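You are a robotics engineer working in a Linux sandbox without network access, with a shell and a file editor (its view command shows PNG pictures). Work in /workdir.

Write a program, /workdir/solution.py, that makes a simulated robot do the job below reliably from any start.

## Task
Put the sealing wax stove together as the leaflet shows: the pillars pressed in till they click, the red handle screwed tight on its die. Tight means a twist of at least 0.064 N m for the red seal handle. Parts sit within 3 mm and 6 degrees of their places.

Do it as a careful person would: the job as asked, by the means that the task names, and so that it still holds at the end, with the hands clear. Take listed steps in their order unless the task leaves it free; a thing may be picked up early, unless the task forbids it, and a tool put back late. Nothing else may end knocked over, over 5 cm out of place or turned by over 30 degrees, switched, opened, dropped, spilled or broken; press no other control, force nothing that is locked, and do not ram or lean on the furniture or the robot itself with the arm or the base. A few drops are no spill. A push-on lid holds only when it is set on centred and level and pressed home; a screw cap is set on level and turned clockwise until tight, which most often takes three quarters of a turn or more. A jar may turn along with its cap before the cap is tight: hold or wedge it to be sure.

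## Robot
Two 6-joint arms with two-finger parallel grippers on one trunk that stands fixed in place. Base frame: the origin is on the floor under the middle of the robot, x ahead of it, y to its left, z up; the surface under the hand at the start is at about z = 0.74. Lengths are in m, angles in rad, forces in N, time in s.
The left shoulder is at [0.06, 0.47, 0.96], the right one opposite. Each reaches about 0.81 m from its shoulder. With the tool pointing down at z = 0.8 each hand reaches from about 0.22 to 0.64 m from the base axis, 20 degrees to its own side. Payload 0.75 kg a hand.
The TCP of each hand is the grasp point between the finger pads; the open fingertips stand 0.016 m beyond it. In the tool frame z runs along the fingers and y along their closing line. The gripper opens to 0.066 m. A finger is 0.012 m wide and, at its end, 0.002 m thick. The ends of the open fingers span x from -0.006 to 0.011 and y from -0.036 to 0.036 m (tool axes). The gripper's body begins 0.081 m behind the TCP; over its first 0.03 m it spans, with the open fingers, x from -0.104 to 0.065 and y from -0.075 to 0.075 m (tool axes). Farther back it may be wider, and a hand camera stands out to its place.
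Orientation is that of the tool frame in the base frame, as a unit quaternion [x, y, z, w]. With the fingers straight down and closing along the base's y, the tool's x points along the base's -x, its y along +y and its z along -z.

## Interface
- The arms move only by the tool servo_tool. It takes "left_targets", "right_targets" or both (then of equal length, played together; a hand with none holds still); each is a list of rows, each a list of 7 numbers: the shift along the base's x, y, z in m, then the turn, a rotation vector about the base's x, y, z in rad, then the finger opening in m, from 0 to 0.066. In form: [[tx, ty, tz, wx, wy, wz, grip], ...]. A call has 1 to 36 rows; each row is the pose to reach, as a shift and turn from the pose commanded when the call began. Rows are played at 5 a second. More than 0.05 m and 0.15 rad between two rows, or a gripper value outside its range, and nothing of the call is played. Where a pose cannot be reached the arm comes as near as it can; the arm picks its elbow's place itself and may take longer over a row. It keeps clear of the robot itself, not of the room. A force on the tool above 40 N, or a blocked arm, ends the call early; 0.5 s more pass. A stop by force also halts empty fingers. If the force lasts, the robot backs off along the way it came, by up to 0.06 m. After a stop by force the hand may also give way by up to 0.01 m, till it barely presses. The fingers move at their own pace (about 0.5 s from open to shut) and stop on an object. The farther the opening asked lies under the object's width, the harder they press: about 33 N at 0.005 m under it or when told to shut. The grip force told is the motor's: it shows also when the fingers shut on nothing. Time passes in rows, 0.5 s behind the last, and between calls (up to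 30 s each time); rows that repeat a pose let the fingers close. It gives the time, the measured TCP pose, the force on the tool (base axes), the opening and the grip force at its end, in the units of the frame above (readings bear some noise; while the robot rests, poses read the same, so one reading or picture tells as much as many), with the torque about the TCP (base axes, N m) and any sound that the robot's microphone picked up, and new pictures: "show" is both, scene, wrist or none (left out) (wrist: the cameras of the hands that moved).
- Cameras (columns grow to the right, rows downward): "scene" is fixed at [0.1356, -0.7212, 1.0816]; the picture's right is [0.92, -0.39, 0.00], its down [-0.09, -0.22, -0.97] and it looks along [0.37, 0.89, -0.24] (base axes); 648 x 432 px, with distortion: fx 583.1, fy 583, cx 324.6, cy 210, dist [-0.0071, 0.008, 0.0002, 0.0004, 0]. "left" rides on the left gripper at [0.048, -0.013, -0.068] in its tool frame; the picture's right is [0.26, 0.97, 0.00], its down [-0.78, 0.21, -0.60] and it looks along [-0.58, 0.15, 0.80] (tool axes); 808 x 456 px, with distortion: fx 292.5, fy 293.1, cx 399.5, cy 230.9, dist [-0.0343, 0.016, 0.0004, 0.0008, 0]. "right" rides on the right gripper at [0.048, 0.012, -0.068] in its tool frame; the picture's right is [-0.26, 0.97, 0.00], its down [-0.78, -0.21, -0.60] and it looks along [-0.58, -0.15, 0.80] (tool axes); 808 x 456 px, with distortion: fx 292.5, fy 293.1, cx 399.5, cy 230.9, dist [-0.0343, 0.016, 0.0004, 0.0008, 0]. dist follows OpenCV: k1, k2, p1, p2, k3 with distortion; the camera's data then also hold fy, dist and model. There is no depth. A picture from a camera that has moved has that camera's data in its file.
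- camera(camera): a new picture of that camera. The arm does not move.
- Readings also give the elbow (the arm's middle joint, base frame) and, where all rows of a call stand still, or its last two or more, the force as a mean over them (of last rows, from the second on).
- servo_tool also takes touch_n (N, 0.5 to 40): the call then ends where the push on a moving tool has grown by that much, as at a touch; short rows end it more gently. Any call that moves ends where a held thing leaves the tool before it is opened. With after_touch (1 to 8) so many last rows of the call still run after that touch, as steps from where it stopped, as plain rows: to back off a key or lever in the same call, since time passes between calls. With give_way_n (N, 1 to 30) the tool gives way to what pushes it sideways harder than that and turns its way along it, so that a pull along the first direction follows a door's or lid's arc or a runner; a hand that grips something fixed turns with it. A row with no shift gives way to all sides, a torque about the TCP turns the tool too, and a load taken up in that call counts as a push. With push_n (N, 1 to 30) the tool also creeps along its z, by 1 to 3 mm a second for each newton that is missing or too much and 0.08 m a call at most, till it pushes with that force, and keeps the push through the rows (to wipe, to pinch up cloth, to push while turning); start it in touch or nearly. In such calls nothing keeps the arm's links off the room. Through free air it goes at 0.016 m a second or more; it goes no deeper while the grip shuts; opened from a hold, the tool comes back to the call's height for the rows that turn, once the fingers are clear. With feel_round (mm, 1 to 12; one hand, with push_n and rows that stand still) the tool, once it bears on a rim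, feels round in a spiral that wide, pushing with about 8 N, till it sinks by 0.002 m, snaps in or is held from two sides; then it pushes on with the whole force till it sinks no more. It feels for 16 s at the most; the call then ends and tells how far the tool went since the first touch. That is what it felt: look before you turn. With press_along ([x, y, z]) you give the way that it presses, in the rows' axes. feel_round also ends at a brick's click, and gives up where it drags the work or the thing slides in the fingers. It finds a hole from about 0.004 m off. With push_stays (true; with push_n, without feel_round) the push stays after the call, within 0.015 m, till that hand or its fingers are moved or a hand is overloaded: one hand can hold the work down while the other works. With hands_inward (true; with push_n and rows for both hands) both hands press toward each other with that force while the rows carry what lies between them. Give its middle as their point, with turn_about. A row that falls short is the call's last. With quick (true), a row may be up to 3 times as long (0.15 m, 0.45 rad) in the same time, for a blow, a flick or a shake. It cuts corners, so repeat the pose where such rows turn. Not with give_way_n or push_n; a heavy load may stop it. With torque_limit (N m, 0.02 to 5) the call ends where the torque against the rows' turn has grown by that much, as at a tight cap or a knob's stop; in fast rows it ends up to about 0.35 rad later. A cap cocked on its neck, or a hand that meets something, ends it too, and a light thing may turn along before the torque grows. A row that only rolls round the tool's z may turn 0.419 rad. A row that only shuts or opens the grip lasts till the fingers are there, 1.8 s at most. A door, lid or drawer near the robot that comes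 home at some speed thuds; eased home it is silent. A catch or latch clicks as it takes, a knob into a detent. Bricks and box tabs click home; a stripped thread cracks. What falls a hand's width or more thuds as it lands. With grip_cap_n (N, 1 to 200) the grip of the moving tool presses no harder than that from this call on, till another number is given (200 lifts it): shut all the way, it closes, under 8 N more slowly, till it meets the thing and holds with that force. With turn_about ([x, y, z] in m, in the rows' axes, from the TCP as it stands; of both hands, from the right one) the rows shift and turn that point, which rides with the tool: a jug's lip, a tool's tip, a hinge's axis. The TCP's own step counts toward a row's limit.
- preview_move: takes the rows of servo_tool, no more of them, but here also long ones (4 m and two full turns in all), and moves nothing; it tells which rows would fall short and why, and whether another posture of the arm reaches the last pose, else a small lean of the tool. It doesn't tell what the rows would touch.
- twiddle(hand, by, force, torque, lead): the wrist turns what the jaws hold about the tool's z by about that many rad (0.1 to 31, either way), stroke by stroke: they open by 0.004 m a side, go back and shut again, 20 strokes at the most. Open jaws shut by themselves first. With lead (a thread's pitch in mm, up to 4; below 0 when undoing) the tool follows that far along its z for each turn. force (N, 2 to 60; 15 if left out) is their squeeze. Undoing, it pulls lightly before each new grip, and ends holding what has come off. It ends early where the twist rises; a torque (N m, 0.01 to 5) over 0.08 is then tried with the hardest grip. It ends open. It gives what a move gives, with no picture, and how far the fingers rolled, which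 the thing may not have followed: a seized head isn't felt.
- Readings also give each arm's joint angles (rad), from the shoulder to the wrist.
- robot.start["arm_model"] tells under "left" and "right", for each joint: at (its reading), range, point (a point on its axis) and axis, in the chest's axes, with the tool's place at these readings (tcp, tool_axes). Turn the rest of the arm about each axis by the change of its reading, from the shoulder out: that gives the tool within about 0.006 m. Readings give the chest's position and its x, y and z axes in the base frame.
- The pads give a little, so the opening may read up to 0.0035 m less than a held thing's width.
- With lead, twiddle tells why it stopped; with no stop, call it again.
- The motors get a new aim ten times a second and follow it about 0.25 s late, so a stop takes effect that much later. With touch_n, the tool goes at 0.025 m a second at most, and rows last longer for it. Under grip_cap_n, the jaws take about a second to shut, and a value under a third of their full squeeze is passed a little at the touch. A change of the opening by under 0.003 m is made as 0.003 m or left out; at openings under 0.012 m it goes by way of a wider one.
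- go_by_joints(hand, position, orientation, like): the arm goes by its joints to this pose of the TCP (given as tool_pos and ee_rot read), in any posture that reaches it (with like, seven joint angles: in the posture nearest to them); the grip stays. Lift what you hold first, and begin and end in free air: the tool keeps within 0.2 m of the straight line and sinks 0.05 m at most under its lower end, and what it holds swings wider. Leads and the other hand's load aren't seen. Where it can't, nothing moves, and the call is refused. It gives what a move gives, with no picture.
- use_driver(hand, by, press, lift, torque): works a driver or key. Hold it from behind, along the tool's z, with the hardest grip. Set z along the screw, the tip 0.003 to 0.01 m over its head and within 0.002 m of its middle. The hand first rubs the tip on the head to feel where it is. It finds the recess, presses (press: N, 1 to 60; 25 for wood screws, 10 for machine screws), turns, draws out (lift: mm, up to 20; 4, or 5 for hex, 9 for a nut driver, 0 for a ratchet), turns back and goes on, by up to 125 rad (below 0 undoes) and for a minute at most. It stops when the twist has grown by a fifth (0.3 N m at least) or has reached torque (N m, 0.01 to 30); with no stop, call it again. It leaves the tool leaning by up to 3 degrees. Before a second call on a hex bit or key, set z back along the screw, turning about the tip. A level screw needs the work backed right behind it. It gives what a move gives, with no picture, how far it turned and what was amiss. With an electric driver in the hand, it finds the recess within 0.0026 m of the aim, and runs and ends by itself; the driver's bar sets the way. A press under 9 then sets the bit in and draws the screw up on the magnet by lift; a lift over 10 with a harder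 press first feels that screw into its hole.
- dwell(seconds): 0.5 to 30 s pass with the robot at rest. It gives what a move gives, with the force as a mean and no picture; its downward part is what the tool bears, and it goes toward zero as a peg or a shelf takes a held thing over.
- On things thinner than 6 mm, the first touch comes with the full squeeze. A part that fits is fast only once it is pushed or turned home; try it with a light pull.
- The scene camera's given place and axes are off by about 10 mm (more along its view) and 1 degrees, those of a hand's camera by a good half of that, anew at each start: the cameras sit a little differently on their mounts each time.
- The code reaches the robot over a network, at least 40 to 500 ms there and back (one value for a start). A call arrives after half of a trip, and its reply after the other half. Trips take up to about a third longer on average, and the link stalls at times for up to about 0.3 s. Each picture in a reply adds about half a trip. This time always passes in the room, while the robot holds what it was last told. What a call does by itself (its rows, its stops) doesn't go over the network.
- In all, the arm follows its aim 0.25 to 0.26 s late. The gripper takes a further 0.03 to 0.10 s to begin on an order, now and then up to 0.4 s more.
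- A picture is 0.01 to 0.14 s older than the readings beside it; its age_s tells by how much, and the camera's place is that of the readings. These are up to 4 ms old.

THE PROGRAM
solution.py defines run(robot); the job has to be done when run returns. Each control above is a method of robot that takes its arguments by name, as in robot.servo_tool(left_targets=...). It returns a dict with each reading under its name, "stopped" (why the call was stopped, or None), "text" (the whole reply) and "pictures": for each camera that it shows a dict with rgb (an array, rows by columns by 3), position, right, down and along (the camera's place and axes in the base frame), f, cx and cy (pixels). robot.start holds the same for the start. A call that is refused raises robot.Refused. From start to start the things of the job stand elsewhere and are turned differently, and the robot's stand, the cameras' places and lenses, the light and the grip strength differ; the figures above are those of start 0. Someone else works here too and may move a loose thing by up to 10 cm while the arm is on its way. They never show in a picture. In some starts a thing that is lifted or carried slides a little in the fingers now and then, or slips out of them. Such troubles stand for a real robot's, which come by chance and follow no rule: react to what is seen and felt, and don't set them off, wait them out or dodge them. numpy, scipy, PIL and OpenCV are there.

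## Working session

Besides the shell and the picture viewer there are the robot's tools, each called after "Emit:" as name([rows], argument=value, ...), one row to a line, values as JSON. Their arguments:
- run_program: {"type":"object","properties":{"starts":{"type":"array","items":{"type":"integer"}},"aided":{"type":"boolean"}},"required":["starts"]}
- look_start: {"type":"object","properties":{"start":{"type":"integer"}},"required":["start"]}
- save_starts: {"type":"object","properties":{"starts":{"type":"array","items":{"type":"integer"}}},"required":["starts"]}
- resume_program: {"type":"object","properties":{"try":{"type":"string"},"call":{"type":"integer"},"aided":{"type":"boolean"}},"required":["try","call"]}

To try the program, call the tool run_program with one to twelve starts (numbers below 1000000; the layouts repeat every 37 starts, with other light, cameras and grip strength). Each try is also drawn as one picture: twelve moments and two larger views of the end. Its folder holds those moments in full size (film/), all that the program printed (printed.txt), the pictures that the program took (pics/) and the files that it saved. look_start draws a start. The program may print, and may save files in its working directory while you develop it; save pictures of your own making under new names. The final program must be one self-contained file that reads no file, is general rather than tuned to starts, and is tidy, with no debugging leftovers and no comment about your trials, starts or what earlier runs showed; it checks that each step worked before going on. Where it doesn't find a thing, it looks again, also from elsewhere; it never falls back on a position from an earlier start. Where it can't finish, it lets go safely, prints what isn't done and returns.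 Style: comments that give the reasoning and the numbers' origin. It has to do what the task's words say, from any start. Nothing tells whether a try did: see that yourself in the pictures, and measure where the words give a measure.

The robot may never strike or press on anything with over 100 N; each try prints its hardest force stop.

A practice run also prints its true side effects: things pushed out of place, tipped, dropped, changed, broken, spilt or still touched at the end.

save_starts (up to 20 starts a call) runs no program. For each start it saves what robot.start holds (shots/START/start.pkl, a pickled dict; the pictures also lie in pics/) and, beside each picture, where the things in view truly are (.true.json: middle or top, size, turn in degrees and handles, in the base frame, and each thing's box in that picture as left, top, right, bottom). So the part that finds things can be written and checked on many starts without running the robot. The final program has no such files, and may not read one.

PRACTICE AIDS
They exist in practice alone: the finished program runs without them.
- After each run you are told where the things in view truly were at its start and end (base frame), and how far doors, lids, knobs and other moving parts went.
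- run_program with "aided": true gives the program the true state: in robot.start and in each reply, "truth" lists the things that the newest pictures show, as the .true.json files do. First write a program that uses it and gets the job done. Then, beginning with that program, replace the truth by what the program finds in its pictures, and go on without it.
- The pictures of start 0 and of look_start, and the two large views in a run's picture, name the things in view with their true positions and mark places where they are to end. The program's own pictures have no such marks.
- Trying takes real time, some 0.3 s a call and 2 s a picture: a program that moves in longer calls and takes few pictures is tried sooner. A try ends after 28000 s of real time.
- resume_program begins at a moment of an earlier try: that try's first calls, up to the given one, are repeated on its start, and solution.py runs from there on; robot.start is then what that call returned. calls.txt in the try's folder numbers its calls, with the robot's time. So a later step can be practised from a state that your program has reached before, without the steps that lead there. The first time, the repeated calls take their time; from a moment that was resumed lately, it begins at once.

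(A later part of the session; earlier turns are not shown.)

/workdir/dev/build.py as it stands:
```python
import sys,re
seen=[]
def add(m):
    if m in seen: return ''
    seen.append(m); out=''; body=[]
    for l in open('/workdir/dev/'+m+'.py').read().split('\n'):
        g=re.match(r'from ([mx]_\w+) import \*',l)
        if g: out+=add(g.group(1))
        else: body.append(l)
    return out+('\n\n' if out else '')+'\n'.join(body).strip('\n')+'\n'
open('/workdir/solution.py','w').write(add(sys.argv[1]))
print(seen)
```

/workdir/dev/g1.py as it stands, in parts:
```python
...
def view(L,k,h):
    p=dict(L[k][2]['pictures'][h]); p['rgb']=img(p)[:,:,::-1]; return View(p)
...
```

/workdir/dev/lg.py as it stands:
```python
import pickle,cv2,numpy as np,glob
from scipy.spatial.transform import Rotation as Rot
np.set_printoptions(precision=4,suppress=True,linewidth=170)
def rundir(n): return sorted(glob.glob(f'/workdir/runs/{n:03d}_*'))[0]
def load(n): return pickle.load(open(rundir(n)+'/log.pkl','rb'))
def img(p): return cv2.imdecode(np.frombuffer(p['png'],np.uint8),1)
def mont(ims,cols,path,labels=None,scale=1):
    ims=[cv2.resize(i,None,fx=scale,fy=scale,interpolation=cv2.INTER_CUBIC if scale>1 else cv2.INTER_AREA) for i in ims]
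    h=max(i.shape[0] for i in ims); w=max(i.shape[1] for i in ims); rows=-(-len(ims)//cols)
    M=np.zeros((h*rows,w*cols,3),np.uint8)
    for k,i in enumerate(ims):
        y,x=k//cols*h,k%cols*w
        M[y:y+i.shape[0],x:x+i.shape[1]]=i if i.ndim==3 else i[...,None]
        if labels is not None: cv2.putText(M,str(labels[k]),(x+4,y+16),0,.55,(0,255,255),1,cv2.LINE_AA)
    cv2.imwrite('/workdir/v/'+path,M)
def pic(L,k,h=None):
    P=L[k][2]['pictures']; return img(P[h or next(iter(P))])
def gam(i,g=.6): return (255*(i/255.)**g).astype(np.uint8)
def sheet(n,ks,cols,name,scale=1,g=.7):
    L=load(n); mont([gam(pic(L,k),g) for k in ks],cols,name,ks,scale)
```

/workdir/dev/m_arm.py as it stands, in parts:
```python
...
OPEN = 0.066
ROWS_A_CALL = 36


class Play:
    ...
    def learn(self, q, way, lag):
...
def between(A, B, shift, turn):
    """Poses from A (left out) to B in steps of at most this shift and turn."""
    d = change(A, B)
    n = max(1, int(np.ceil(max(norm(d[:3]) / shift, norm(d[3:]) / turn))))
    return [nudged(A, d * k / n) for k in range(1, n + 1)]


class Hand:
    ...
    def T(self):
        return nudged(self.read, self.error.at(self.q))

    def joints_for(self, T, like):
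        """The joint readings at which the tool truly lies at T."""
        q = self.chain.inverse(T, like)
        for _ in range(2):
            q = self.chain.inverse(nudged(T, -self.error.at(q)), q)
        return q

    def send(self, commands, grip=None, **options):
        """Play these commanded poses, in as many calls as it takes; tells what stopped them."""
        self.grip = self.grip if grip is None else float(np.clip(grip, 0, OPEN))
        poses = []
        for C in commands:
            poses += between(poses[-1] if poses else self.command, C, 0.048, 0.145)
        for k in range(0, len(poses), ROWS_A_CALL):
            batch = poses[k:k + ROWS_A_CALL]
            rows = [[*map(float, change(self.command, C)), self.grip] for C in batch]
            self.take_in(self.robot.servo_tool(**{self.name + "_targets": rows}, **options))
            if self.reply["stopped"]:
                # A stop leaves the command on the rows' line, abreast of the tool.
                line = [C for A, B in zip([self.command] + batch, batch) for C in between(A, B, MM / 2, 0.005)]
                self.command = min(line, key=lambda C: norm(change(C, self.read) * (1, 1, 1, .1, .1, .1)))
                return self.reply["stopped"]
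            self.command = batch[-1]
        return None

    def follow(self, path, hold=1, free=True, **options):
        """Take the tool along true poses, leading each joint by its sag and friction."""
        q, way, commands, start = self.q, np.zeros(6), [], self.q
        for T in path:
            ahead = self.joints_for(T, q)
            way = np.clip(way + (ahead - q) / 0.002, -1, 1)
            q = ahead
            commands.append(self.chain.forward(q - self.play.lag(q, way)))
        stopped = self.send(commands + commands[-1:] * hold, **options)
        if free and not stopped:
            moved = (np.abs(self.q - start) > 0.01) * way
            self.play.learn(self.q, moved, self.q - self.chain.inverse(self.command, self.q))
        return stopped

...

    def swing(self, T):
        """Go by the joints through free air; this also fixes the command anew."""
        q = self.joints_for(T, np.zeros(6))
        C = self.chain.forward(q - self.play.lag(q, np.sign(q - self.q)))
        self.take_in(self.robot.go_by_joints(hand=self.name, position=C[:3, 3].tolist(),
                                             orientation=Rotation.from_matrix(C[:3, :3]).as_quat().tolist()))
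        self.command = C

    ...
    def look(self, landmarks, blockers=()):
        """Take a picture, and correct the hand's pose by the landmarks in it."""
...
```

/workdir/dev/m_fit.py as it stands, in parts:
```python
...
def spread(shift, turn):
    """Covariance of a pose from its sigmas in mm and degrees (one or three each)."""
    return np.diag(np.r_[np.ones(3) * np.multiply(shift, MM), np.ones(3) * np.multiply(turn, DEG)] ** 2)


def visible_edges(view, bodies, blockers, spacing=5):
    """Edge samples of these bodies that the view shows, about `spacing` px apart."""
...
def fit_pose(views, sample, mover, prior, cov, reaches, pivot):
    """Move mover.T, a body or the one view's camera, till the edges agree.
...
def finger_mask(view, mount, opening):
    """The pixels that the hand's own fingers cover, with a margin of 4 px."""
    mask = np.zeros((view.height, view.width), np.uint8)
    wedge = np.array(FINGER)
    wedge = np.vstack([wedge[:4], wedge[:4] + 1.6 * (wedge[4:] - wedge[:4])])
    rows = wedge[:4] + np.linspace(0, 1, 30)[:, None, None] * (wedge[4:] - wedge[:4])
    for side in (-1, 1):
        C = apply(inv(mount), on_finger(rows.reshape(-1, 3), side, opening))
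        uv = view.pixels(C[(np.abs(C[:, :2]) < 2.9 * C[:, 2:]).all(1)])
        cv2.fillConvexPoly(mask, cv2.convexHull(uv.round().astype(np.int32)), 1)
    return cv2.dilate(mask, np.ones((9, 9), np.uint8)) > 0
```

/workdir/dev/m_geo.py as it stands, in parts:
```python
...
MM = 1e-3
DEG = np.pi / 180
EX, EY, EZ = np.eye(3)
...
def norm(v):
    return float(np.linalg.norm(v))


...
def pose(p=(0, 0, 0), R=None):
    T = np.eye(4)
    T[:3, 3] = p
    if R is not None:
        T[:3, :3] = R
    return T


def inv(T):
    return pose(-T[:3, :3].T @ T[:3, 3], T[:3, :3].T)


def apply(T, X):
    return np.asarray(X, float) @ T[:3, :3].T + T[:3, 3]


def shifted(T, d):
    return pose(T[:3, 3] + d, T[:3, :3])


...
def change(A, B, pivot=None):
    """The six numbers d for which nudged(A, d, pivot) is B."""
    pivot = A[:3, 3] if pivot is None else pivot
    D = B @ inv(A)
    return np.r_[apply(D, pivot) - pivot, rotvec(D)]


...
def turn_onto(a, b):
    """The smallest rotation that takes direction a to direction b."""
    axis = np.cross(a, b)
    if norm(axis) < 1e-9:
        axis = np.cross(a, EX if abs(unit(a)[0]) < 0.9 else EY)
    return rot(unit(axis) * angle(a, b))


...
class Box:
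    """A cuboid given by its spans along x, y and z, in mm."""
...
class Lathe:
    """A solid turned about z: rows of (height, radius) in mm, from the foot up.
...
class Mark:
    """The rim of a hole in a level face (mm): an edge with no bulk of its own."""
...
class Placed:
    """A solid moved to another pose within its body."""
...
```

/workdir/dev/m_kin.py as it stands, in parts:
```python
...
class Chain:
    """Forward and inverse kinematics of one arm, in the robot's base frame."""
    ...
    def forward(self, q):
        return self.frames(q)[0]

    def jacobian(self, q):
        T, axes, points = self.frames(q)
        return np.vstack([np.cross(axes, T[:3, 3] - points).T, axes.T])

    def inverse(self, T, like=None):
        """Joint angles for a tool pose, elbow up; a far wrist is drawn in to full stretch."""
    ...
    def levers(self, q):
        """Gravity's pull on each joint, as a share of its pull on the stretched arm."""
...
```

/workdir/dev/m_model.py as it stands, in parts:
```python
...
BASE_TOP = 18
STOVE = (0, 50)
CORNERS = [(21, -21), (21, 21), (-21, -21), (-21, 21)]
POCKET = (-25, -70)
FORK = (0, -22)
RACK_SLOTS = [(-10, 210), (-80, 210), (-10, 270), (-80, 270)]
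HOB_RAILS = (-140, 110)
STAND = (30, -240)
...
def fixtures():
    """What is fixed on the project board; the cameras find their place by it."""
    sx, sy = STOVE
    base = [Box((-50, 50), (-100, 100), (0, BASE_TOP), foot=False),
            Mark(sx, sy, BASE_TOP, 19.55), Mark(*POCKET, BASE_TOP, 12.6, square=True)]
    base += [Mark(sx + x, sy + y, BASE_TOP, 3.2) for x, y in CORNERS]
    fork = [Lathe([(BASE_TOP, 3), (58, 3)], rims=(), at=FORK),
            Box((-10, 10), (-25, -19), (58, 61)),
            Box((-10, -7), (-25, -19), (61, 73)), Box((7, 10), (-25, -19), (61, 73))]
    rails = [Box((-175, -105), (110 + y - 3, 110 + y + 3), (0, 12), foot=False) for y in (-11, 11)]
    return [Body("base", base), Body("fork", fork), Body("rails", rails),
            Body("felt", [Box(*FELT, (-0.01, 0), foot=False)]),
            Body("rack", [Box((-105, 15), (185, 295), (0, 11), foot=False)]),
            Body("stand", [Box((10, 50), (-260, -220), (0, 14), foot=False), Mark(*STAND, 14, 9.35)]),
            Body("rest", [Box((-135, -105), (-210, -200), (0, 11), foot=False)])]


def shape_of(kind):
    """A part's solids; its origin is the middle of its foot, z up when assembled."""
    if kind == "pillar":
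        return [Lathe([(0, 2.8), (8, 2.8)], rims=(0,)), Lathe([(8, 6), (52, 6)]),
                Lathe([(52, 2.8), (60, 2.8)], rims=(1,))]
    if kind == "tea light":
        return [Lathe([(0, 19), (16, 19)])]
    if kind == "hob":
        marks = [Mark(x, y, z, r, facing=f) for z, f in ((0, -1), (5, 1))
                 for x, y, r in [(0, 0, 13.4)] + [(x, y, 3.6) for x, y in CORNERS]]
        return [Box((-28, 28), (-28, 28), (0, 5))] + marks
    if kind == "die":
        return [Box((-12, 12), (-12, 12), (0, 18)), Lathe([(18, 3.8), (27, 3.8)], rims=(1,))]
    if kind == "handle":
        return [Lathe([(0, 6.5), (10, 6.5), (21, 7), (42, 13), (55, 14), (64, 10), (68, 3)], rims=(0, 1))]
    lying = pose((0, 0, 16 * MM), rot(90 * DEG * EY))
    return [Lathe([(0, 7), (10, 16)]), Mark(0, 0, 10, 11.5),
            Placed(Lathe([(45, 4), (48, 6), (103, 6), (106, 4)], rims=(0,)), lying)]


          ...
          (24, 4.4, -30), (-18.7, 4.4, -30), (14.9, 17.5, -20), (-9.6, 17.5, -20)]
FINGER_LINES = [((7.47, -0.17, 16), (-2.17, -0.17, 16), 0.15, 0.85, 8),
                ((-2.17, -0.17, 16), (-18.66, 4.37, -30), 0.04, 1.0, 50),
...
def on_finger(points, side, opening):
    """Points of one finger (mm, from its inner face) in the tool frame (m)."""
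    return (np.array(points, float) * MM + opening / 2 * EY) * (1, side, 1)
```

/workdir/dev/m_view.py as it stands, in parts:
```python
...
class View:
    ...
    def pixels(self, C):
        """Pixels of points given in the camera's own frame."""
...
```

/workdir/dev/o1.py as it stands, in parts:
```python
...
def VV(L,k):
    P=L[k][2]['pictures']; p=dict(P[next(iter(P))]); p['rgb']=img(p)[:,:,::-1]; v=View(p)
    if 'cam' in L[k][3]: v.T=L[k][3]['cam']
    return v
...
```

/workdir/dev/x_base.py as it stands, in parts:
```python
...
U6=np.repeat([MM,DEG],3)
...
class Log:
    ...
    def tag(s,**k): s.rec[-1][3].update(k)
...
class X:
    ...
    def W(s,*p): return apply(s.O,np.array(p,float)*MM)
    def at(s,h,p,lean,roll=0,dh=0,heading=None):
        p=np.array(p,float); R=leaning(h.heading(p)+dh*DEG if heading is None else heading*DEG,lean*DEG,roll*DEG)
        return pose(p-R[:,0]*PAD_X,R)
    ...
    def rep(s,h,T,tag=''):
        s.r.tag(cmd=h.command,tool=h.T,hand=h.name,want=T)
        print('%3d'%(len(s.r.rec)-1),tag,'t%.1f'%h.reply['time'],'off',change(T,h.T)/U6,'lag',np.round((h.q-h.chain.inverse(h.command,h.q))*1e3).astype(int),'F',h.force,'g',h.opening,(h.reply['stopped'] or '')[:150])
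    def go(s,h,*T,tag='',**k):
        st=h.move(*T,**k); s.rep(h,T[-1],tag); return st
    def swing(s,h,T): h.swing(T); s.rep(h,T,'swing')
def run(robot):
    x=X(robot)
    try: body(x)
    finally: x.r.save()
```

View /workdir/v/a.png

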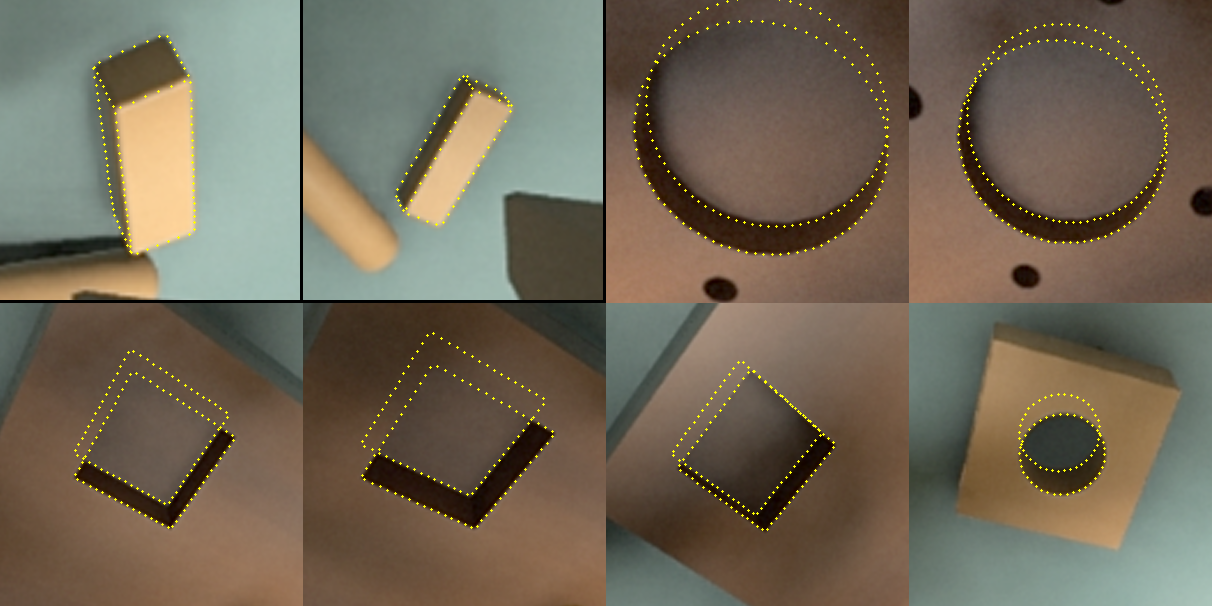

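```bash
cd /workdir/dev; python - <<'E'
import re
s=open('m_model.py').read()
a=s.index('    fork = ['); b=s.index('    rails = ')
s=s[:a]+'''    fork = [Lathe([(BASE_TOP, 4.8), (23, 2.95), (64.4, 2.95)], rims=(0,), at=FORK),
            Box((-9.3, 9.3), (-24.9, -19.1), (64.4, FORK_SEAT))]
    fork += [Box(x, (-24.9, -19.1), (FORK_SEAT, 73), foot=False) for x in ((-9.3, -7.25), (7.25, 9.3))]
'''+s[b:]
s=s.replace("FORK = (0, -22)\n","FORK = (0, -22)\nFORK_SEAT = 66.5\n").replace("(-210, -200), (0, 11)","(-221.6, -211.8), (0, 10)")
a=s.index('def shape_of'); b=s.index('FINGER_LINES')
s=s[:a]+'''def rod(a, b, profile, rims=()):
    """A turned solid whose axis runs from a towards b (mm)."""
    return Placed(Lathe(profile, rims), pose(np.multiply(a, MM), turn_onto(EZ, np.subtract(b, a))))


def shape_of(kind):
    """A part's solids; its origin is the middle of its foot, z up when assembled."""
    if kind == "pillar":
        return [Lathe([(0, 2.2), (1.3, 2.95), (8, 2.95)], rims=(0,)), Lathe([(8, 5.9), (52, 5.9)]),
                Lathe([(52, 2.95), (58.7, 2.95), (60, 2.2)], rims=(2,))]
    if kind == "tea light":
        return [Lathe([(0, 18.9), (20, 19.2)])]
    if kind == "hob":
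        marks = [Mark(x, y, z, r, facing=f) for z, f in ((0, -1), (5, 1))
                 for x, y, r in [(0, 0, 13.4)] + [(x, y, 3.6) for x, y in CORNERS]]
        return [Box((-28, 28), (-28, 28), (0, 5))] + marks
    if kind == "die":
        return [Box((-11.8, 11.8), (-11.8, 11.8), (0, 17.7)),
                Lathe([(17.7, 3.95), (25.5, 3.95), (27, 2.9)], rims=(2,))]
    if kind == "handle":
        return [Lathe([(0, 8.3), (12.1, 8.3), (24.6, 7.25), (46.6, 13.4), (60, 13.3), (67.8, 6.6)], rims=(0, 1))]
    # The spoon: its bowl with the wax in it, and along x the wire and the wooden grip.
    return [Lathe([(0, 7.8), (11, 16.05)], rims=(1,)), Mark(0, 0, 11.4, 11.85),
            rod((16, 0, 11.3), (32.6, 0, 15.5), [(0, 1.2), (17, 1.2)]),
            rod((32.6, 0, 15.5), (41, 0, 15.8), [(0, 1.2), (8, 1.2)]),
            rod((0, 0, 15.8), (1, 0, 15.8), [(40.5, 3.85), (44.4, 5.9), (103, 5), (105.6, 3.8)], rims=(0,))]


# ----------------------------------------------------------------- the hand
# Tool frame, mm.  A finger is a wedge whose end is 9.7 wide about x = 2.6.
# Its cross-sections are: z, the span of x, and the span of y from its inner face.

PAD_X = 2.6 * MM
FINGER = [(16, (-2.2, 7.5), (0, 2.3)), (-20, (-15.1, 14.9), (3.4, 17.5)), (-38, (-21.5, 19), (5.2, 24.5)),
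          (-46, (-24.5, 26), (6, 26)), (-54, (-27, 29), (7, 27.5)), (-70, (-20, 21), (8, 28))]
'''+s[b:]
open('m_model.py','w').write(s)
s=open('m_fit.py').read()
a=s.index('    wedge = np.array(FINGER)'); b=s.index('    return cv2.dilate')
s=s[:a]+'''    rings = np.array([[(x, y, z) for x in xs for y in ys] for z, xs, ys in FINGER])
    for side in (-1, 1):
        for a, b in zip(rings, rings[1:]):
            corners = np.vstack([a, b])
            skin = corners[:, None] + np.linspace(0, 1, 8)[:, None, None, None] * (corners - corners[:, None])
            C = apply(inv(mount), on_finger(skin.reshape(-1, 3), side, opening))
            uv = view.pixels(C[(np.abs(C[:, :2]) < 2.5 * C[:, 2:]).all(1)])
            if len(uv):
                cv2.fillConvexPoly(mask, cv2.convexHull(uv.round().astype(np.int32)), 1)
'''+s[b:]
open('m_fit.py','w').write(s)
E
python - <<'E'
from o1 import *
L=load(6); st=L[0][2]
rows=[]
for k,(n,kw,o,t) in enumerate(L):
    if 'cmd' in t:
        h=t['hand']; ch=Chain(st['arm_model'][h],np.array(st['chest position']))
        q=ch.inverse(pose(o[h+'_tool_pos'],Rot.from_quat(o[h+'_ee_rot']).as_matrix())); lag=q-ch.inverse(t['cmd'],q)
        if np.abs(lag).max()>.1: continue
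        tau=ch.jacobian(q).T@np.r_[o[h+'_contact_force'],o[h+'_torque']]
        rows.append((lag,tau,ch.levers(q)))
lag,tau,lev=map(np.array,zip(*rows))
for j in range(6):
    A=np.c_[lag[:,j],lev[:,j],np.ones(len(lag))]; c=np.linalg.lstsq(A,tau[:,j],rcond=None)[0]; print(j,c,np.std(tau[:,j]-A@c),np.std(tau[:,j]))
ims=[]
for k in (16,56,29,76):
    v=VV(L,k); m=finger_mask(v,L[k][3]['mount'],L[k-1][2][L[k][3]['hand']+'_grip_width']); im=gam(v.rgb[:,:,::-1]); im[cv2.Canny(m.astype(np.uint8)*255,1,1)>0]=(0,255,255); ims.append(im)
mont(ims,2,'a.png',scale=.8)
E
```

```text
0 [37.9328 -0.      0.2003] 0.31525404148851993 0.3362004274751403
1 [105.7585  -3.3836   0.8834] 1.273585821167664 1.9385286204893672
2 [267.4772   8.0855  -8.6261] 1.1978893069856655 2.4146107308245117
3 [ 3.318  0.466 -0.011] 0.1567694235116193 0.1726223394977946
4 [-18.4319   0.3781   0.0029] 1.2460438888232501 1.2498982809444796
5 [-0.3626  0.     -0.0227] 0.06532090116399902 0.0654003425503358
```

View /workdir/v/a.png

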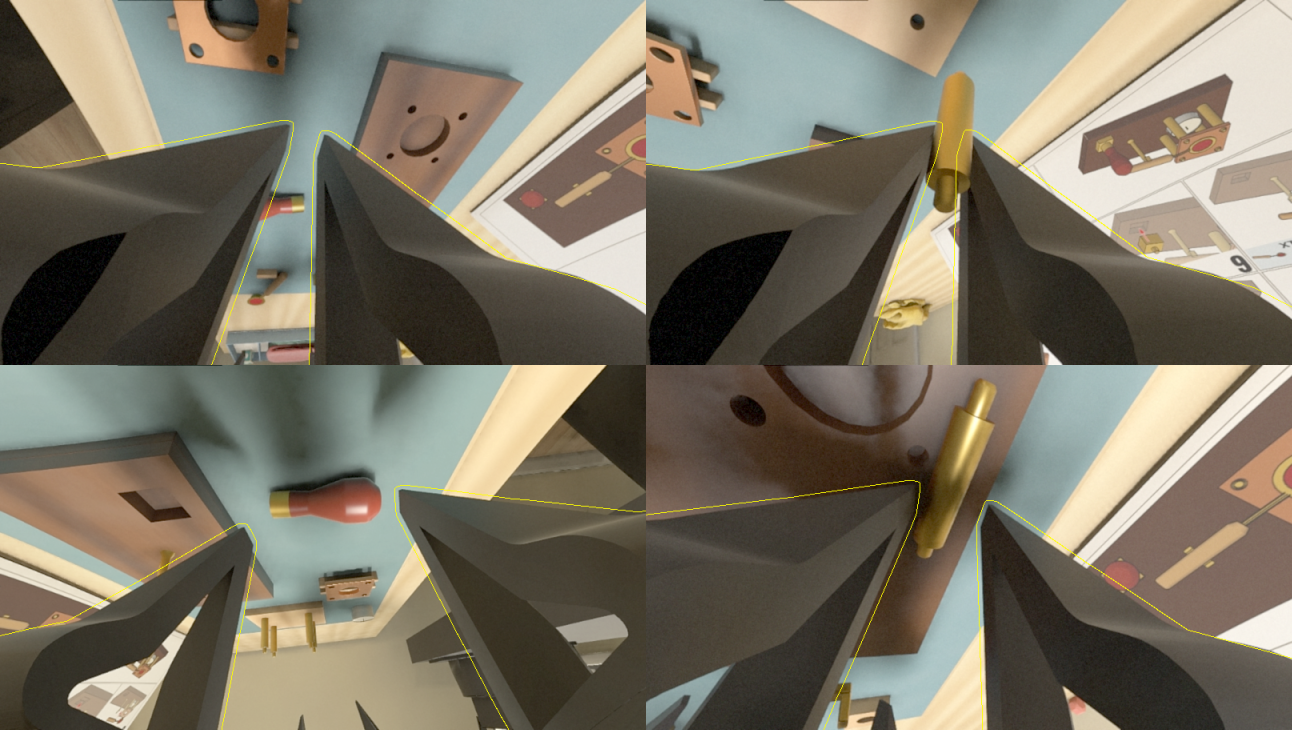

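```bash
cd /workdir/dev; python - <<'E'
s=open('m_arm.py').read()
s=s.replace('''            self.command = batch[-1]
        return None
''','''            self.command = batch[-1]
            if "out of reach" in self.reply["text"]:
                self.guess_command()
                return "out of reach"
        return None

    def guess_command(self, push=(0, 0, 0)):
        self.command = self.commanded(self.q, np.zeros(6), push)

    def commanded(self, q, way, push=(0, 0, 0)):
        """The pose to command for the joints to read q while the tool pushes with this force."""
        torque = self.chain.jacobian(q)[:3].T @ push
        return self.chain.forward(q - self.play.lag(q, way) + torque / STIFFNESS)
''')
a=s.index('    def follow('); b=s.index('    def swing(')
s=s[:a]+'''    def follow(self, path, hold=1, pushes=None, free=True, **options):
        """Play joint angles, leading each joint by its sag and friction."""
        start, way, commands = self.q, np.zeros(6), []
        for k, (before, q) in enumerate(zip([start] + path, path)):
            way = np.clip(way + (q - before) / 0.002, -1, 1)
            commands.append(self.commanded(q, way, np.zeros(3) if pushes is None else pushes[k]))
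        stopped = self.send(commands + commands[-1:] * hold, **options)
        if free and pushes is None and not stopped:
            moved = (np.abs(self.q - start) > 0.01) * way
            self.play.learn(self.q, moved, self.q - self.chain.inverse(self.command, self.q))
        return stopped

    def line(self, waypoints, step):
        """Joint angles that take the tool straight through these true poses."""
        path, here, q = [], self.T, self.q
        for goal in waypoints:
            for T in between(here, goal, step, 4 * step):
                q = self.joints_for(T, q)
                path.append(q)
            here = goal
        return path

    def move(self, *waypoints, step=0.03, **options):
        return self.follow(self.line(waypoints, step), **options)

'''+s[b:]
s=s.replace('ROWS_A_CALL = 36\n','ROWS_A_CALL = 36\nSTIFFNESS = np.array([43, 265, 227, 10, 37, 10])  # N m per rad, of each joint\n')
open('m_arm.py','w').write(s)
s=open('x_base.py').read()
s=s.replace("def run(robot):","""    def grab(s,h,P,G,opening,up=.06,marks=True,**k):
        s.go(h,shifted(G,[0,0,up+.02]),shifted(G,[0,0,up*.5]),grip=opening); s.look(h)
        s.go(h,G,step=.01)
        if norm(change(G,h.T)[:3])>.001: s.go(h,G)
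        if P in s.marks: s.marks.remove(P)
        h.send([h.commanded(h.q,np.zeros(6))]*3,grip=0,**k); s.rep(h,G,'shut')
        h.held=P; T=P.T; y=h.T[:3,1]; h.hold=inv(h.T)@shifted(T,y*(y@(G[:3,3]-h.T[:3,3]))*-1)
    def see(s,h,sig=(1,2)):
        P=h.held; P.T=h.T@h.hold; v=s.look(h,[P]); P.T=h.T@h.hold
        f=fit_pose([v],lambda v:visible_edges(v,[P],[]),P,P.T,spread(*sig),(8,4,2),h.T[:3,3])
        print('      part',f.count,'%.2f'%f.share,'moved',change(h.T@h.hold,P.T,h.T[:3,3])/U6,'foot',apply(inv(s.O),P.T[:3,3])/MM,'axis',P.T[:2,2]/DEG,s.near(h))
        s.r.tag(part=P.T,kind=P.name); h.hold=inv(h.T)@P.T; return v
    def near(s,h): return [(t['name'][-8:],apply(inv(s.O),t['centre'])/MM,t['tilt'],t['yaw']) for t in s.r.things if norm(t['centre']-h.T[:3,3])<.04 and 'base' not in t['name'] and 'board' not in t['name']]
    def foot(s,h,p,tag=''):
        T=h.T@h.hold; s.rep(h,h.T,tag); print('         foot off',(T[:3,3]-p)/MM,'axis',T[:2,2]/DEG,[l for l in h.reply['text'].split('\\n') if 'sound' in l or 'click' in l or 'touch' in l or 'heard' in l]); return T[:3,3]-p
def run(robot):""")
open('x_base.py','w').write(s)
E
cat > x_4.py <<'E'
from x_base import *
def body(x):
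    L,R,r=x.L,x.R,x.r
    x.swing(R,x.at(R,[.30,-.25,.95],10))
    x.swing(L,x.at(L,[.42,.2,.95],10)); x.look(L)
    for i,(lean,hh) in enumerate(((20,.040),(20,.034),(20,.034),(35,.034))):
        P=x.pillars[i]; hole=x.W(STOVE[0]+CORNERS[i][0],STOVE[1]+CORNERS[i][1],18)
        G=x.at(L,P.T[:3,3]+[0,0,hh],lean); x.grab(L,P,G,.03,up=.07)
        x.go(L,shifted(G,[0,0,.014]),step=.007,hold=0); x.go(L,shifted(G,[0,0,.075]))
        def over(dz,dxy=(0,0)):
            T=x.at(L,hole,lean); Rr=turn_onto(T[:3,:3]@L.hold[:3,2],EZ)@T[:3,:3]
            return pose(hole+[*dxy,dz]-Rr@L.hold[:3,3],Rr)
        x.go(L,over(.07),over(.012)); x.see(L)
        x.go(L,over(.003)); x.see(L)
        def press(F,z=-.008):
            path=L.line([over(z)],.002); n=len(path); path+=path[-1:]*4
            L.follow(path,pushes=[np.array([0,0,-F*min(1,(k+1)/(n+3))]) for k in range(len(path))],hold=2); x.foot(L,hole,'press %d'%F)
        if i in(0,3):
            if i==0:
                rng=np.random.default_rng(1)
                for k in range(4):
                    d=rng.normal(0,.001,2)
                    for j in range(2): x.go(L,over(.003,d),tag='direct')
                for k in range(4):
                    d=rng.normal(0,.001,2); q=L.joints_for(over(.003,d),L.q)
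                    for j in range(2):
                        if j: q=q+L.joints_for(over(.003,d),L.q)-L.q
                        sg=np.array([1,1,-1,1,-1,1.])
                        L.send([L.commanded(q,sg*a) for a in(1.6,1.6,-1.4,-1.4,1.1,1.1,-.8,-.8,.5,-.3,0)]); x.rep(L,over(.003,d),'dither')
            for k in range(5):
                L.move(over(.003),over(-.004),step=.003,free=False); e=x.foot(L,hole,'peck')
                if e[2]<-.002: break
                if k==0: x.see(L)
                L.move(over(.004)); x.foot(L,hole,'up')
            if i==0:
                L.send([L.command]*15,push_n=20,press_along=[0,0,-1]); x.foot(L,hole,'push_n')
            else:
                press(10); press(20)
        if i==1:
            L.move(over(.003,(.002,0)),over(-.002,(.002,0)),step=.003,free=False); x.foot(L,hole,'touch')
            L.send([L.command]*3,push_n=20,feel_round=3,press_along=[0,0,-1]); x.foot(L,hole,'feel')
        if i==2:
            L.move(over(.003,(.002,0)),over(-.002,(.002,0)),step=.003,free=False); x.foot(L,hole,'touch')
            a=np.arange(24)*np.pi/4; path=[L.joints_for(over(-.001,(.0022*(1-k/24))*np.array([np.cos(b),np.sin(b)])),L.q) for k,b in enumerate(a)]
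            L.follow(path,pushes=[np.array([0,0,-2.])]*24); x.foot(L,hole,'spiral')
            press(10); press(20)
        x.see(L)
        if i<2: L.guess_command((0,0,-20))
        L.send([L.commanded(L.q,np.zeros(6))]*2); x.foot(L,hole,'relax')
        L.send([L.command]*3,grip=.024); x.rep(L,L.T,'open'); L.held=None
        T=shifted(L.T,[0,0,.06]); x.go(L,T); x.look(L); print([(apply(inv(x.O),t['centre'])/MM,t['tilt']) for t in r.things if 'pillar' in t['name']])
        x.swing(L,shifted(T,[-.02,.05,.03]))
E
python build.py x_4
```

```text
['x_4', 'x_base', 'm_arm', 'm_kin', 'm_fit', 'm_model', 'm_view', 'm_geo']
```

Emit:
run_program(starts=[2], aided=true)

```text
start 2: the program ran to its end; ended at 183 s after 105 calls; force stops 0; side effects: none; picture: runs/007_start2/film.png
truly, at the start (base frame, m): tea light middle [0.334, 0.283, 0.757], turned -111.0 degrees; copper hob plate middle [0.365, 0.14, 0.761], turned -90.0 degrees; wax melting spoon middle [0.387, -0.244, 0.754], turned 64.0 degrees; square brass seal die middle [0.474, -0.199, 0.76], turned -25.0 degrees; brass pillar middle [0.425, 0.24, 0.78], turned 90.0 degrees; brass pillar middle [0.425, 0.3, 0.78], turned 90.0 degrees; brass pillar middle [0.495, 0.24, 0.78], turned 90.0 degrees; brass pillar middle [0.495, 0.3, 0.78], turned 90.0 degrees; red seal handle middle [0.387, -0.019, 0.759], turned 67.0 degrees; wax project board middle [0.455, 0.05, 0.75], turned -90.0 degrees; walnut stove base middle [0.505, 0.03, 0.784], turned -90.0 degrees
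truly, at the end (base frame, m): tea light middle [0.334, 0.283, 0.757], turned -111.0 degrees; copper hob plate middle [0.365, 0.14, 0.761], turned -90.0 degrees; wax melting spoon middle [0.387, -0.244, 0.754], turned 64.0 degrees; square brass seal die middle [0.474, -0.199, 0.76], turned -25.0 degrees; brass pillar middle [0.531, 0.098, 0.788], turned 104.0 degrees; brass pillar middle [0.424, 0.107, 0.753], turned 30.0 degrees; brass pillar middle [0.53, 0.056, 0.788], turned 75.0 degrees; brass pillar middle [0.431, 0.048, 0.753], turned 33.0 degrees; red seal handle middle [0.387, -0.018, 0.759], turned 74.0 degrees; wax project board middle [0.455, 0.05, 0.75], turned -90.0 degrees; walnut stove base middle [0.508, 0.028, 0.784], turned -92.0 degrees; wax stove leaflet middle [0.765, 0.159, 0.873], turned -97.0 degrees
5  12 -30   1  31] F [-8.1  6.7  9.6] g 0.0103 
         foot off [ 0.9  -1.21  0.05] axis [-0.3   0.43] []
 91 up t161.4 off [-0. -0. -0.  0.  0.  0.] lag [  3  39   8 -25  -1  27] F [ 2.6 -2.2 -8.7] g 0.0103 
         foot off [ 0.03 -0.17  2.2 ] axis [0.1  0.02] []
 92 peck t163.2 off [0. 0. 0. 0. 0. 0.] lag [  2  -2   4 -32  -3  32] F [0.1 0.8 7.7] g 0.0103 
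         foot off [ 1.81 -2.31  0.03] axis [-0.46  0.61] []
 93 up t164.4 off [0. 0. 0. 0. 0. 0.] lag [  2  38   6 -34  -2  34] F [ 6.7 -6.3 -7.9] g 0.0103 
         foot off [-0.5  -0.65  2.4 ] axis [0.14 0.13] []
 94 peck t166.2 off [0. 0. 0. 0. 0. 0.] lag [  2  -1   5 -41  -2  43] F [-3.5  2.3  9.3] g 0.0103 
         foot off [ 1.46 -2.6  -0.16] axis [-0.4   0.56] []
 95 up t167.3 off [0. 0. 0. 0. 0. 0.] lag [ 1 37  5 -9 -3  7] F [ 8.4 -7.2 -8.3] g 0.0103 
         foot off [ 0.11 -0.5   3.19] axis [0.01 0.12] []
 96 peck t169.1 off [0. 0. 0. 0. 0. 0.] lag [ 0 -3  5  3  6 -7] F [-5.3  6.3 10.1] g 0.0103 
         foot off [ 0.98 -0.82 -0.23] axis [-0.19  0.22] []
 97 up t170.3 off [0. 0. 0. 0. 0. 0.] lag [ 1 36  5 -6  2  3] F [ 7.  -6.3 -8.7] g 0.0103 
         foot off [ 0.  -0.2  4. ] axis [0.16 0.1 ] []
 98 press 10 t173.4 off [ 0. -0. -0.  0.  0.  0.] lag [  1 -28 -13  -5 -23   2] F [ 2.48 -1.59 19.03] g 0.0103 
         foot off [ 1.73 -1.82 -1.65] axis [-0.29  0.37] []
 99 press 20 t176.2 off [0. 0. 0. 0. 0. 0.] lag [  0 -32 -26   1 -17  -5] F [ 4.82 -3.48 21.86] g 0.0106 
         foot off [ -7.47   6.32 -16.86] axis [ 2.22 -1.91] []
100 look left 410 0.22 innov [ 0.  0. -0. -0. -0. -0.] err [ 0.9   3.38 -2.08  0.75  0.42 -0.61]
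      part 120 0.07 moved [-0.17  0.16 -0.47 -0.31  1.33  0.05] foot [-29.45  77.29   0.74] axis [ 3.55 -1.6 ] [('s pillar', array([-33.,  81.,  47.]), 22, 63.0)]
101 relax t178.1 off [-0.  0. -0.  0.  0.  0.] lag [ 1 18  9 -5  3  6] F [-1.9  3.3 -0.5] g 0.0103 
         foot off [ -8.55   6.4  -16.76] axis [ 3.54 -1.63] []
102 open t179.5 off [-0. -0.  0.  0.  0.  0.] lag [ 1 18  8  5  6 -7] F [-2.09  2.94 -1.28] g 0.0243 
103  t180.9 off [-0.39 -0.14 -2.46  0.24  0.22  0.13] lag [ -1  40   9   8   3 -12] F [ 0.7  0.2 -7.5] g 0.0243 
104 look left 526 0.37 innov [ 0.  0. -0. -0. -0. -0.] err [ 0.7   3.25 -2.14  0.73  0.47 -0.66]
[(array([26., 68., 41.]), 0), (array([-81.,  77.,   6.]), 90), (array([25., 26., 41.]), 0), (array([-74.,  18.,   6.]), 90)]
105 swing t182.5 off [ 2.7  -0.29  2.17 -0.31 -0.3   0.13] lag [ 3 32  0 -5  1  4] F [ 9.5 -7.1 -3.9] g 0.0243
```

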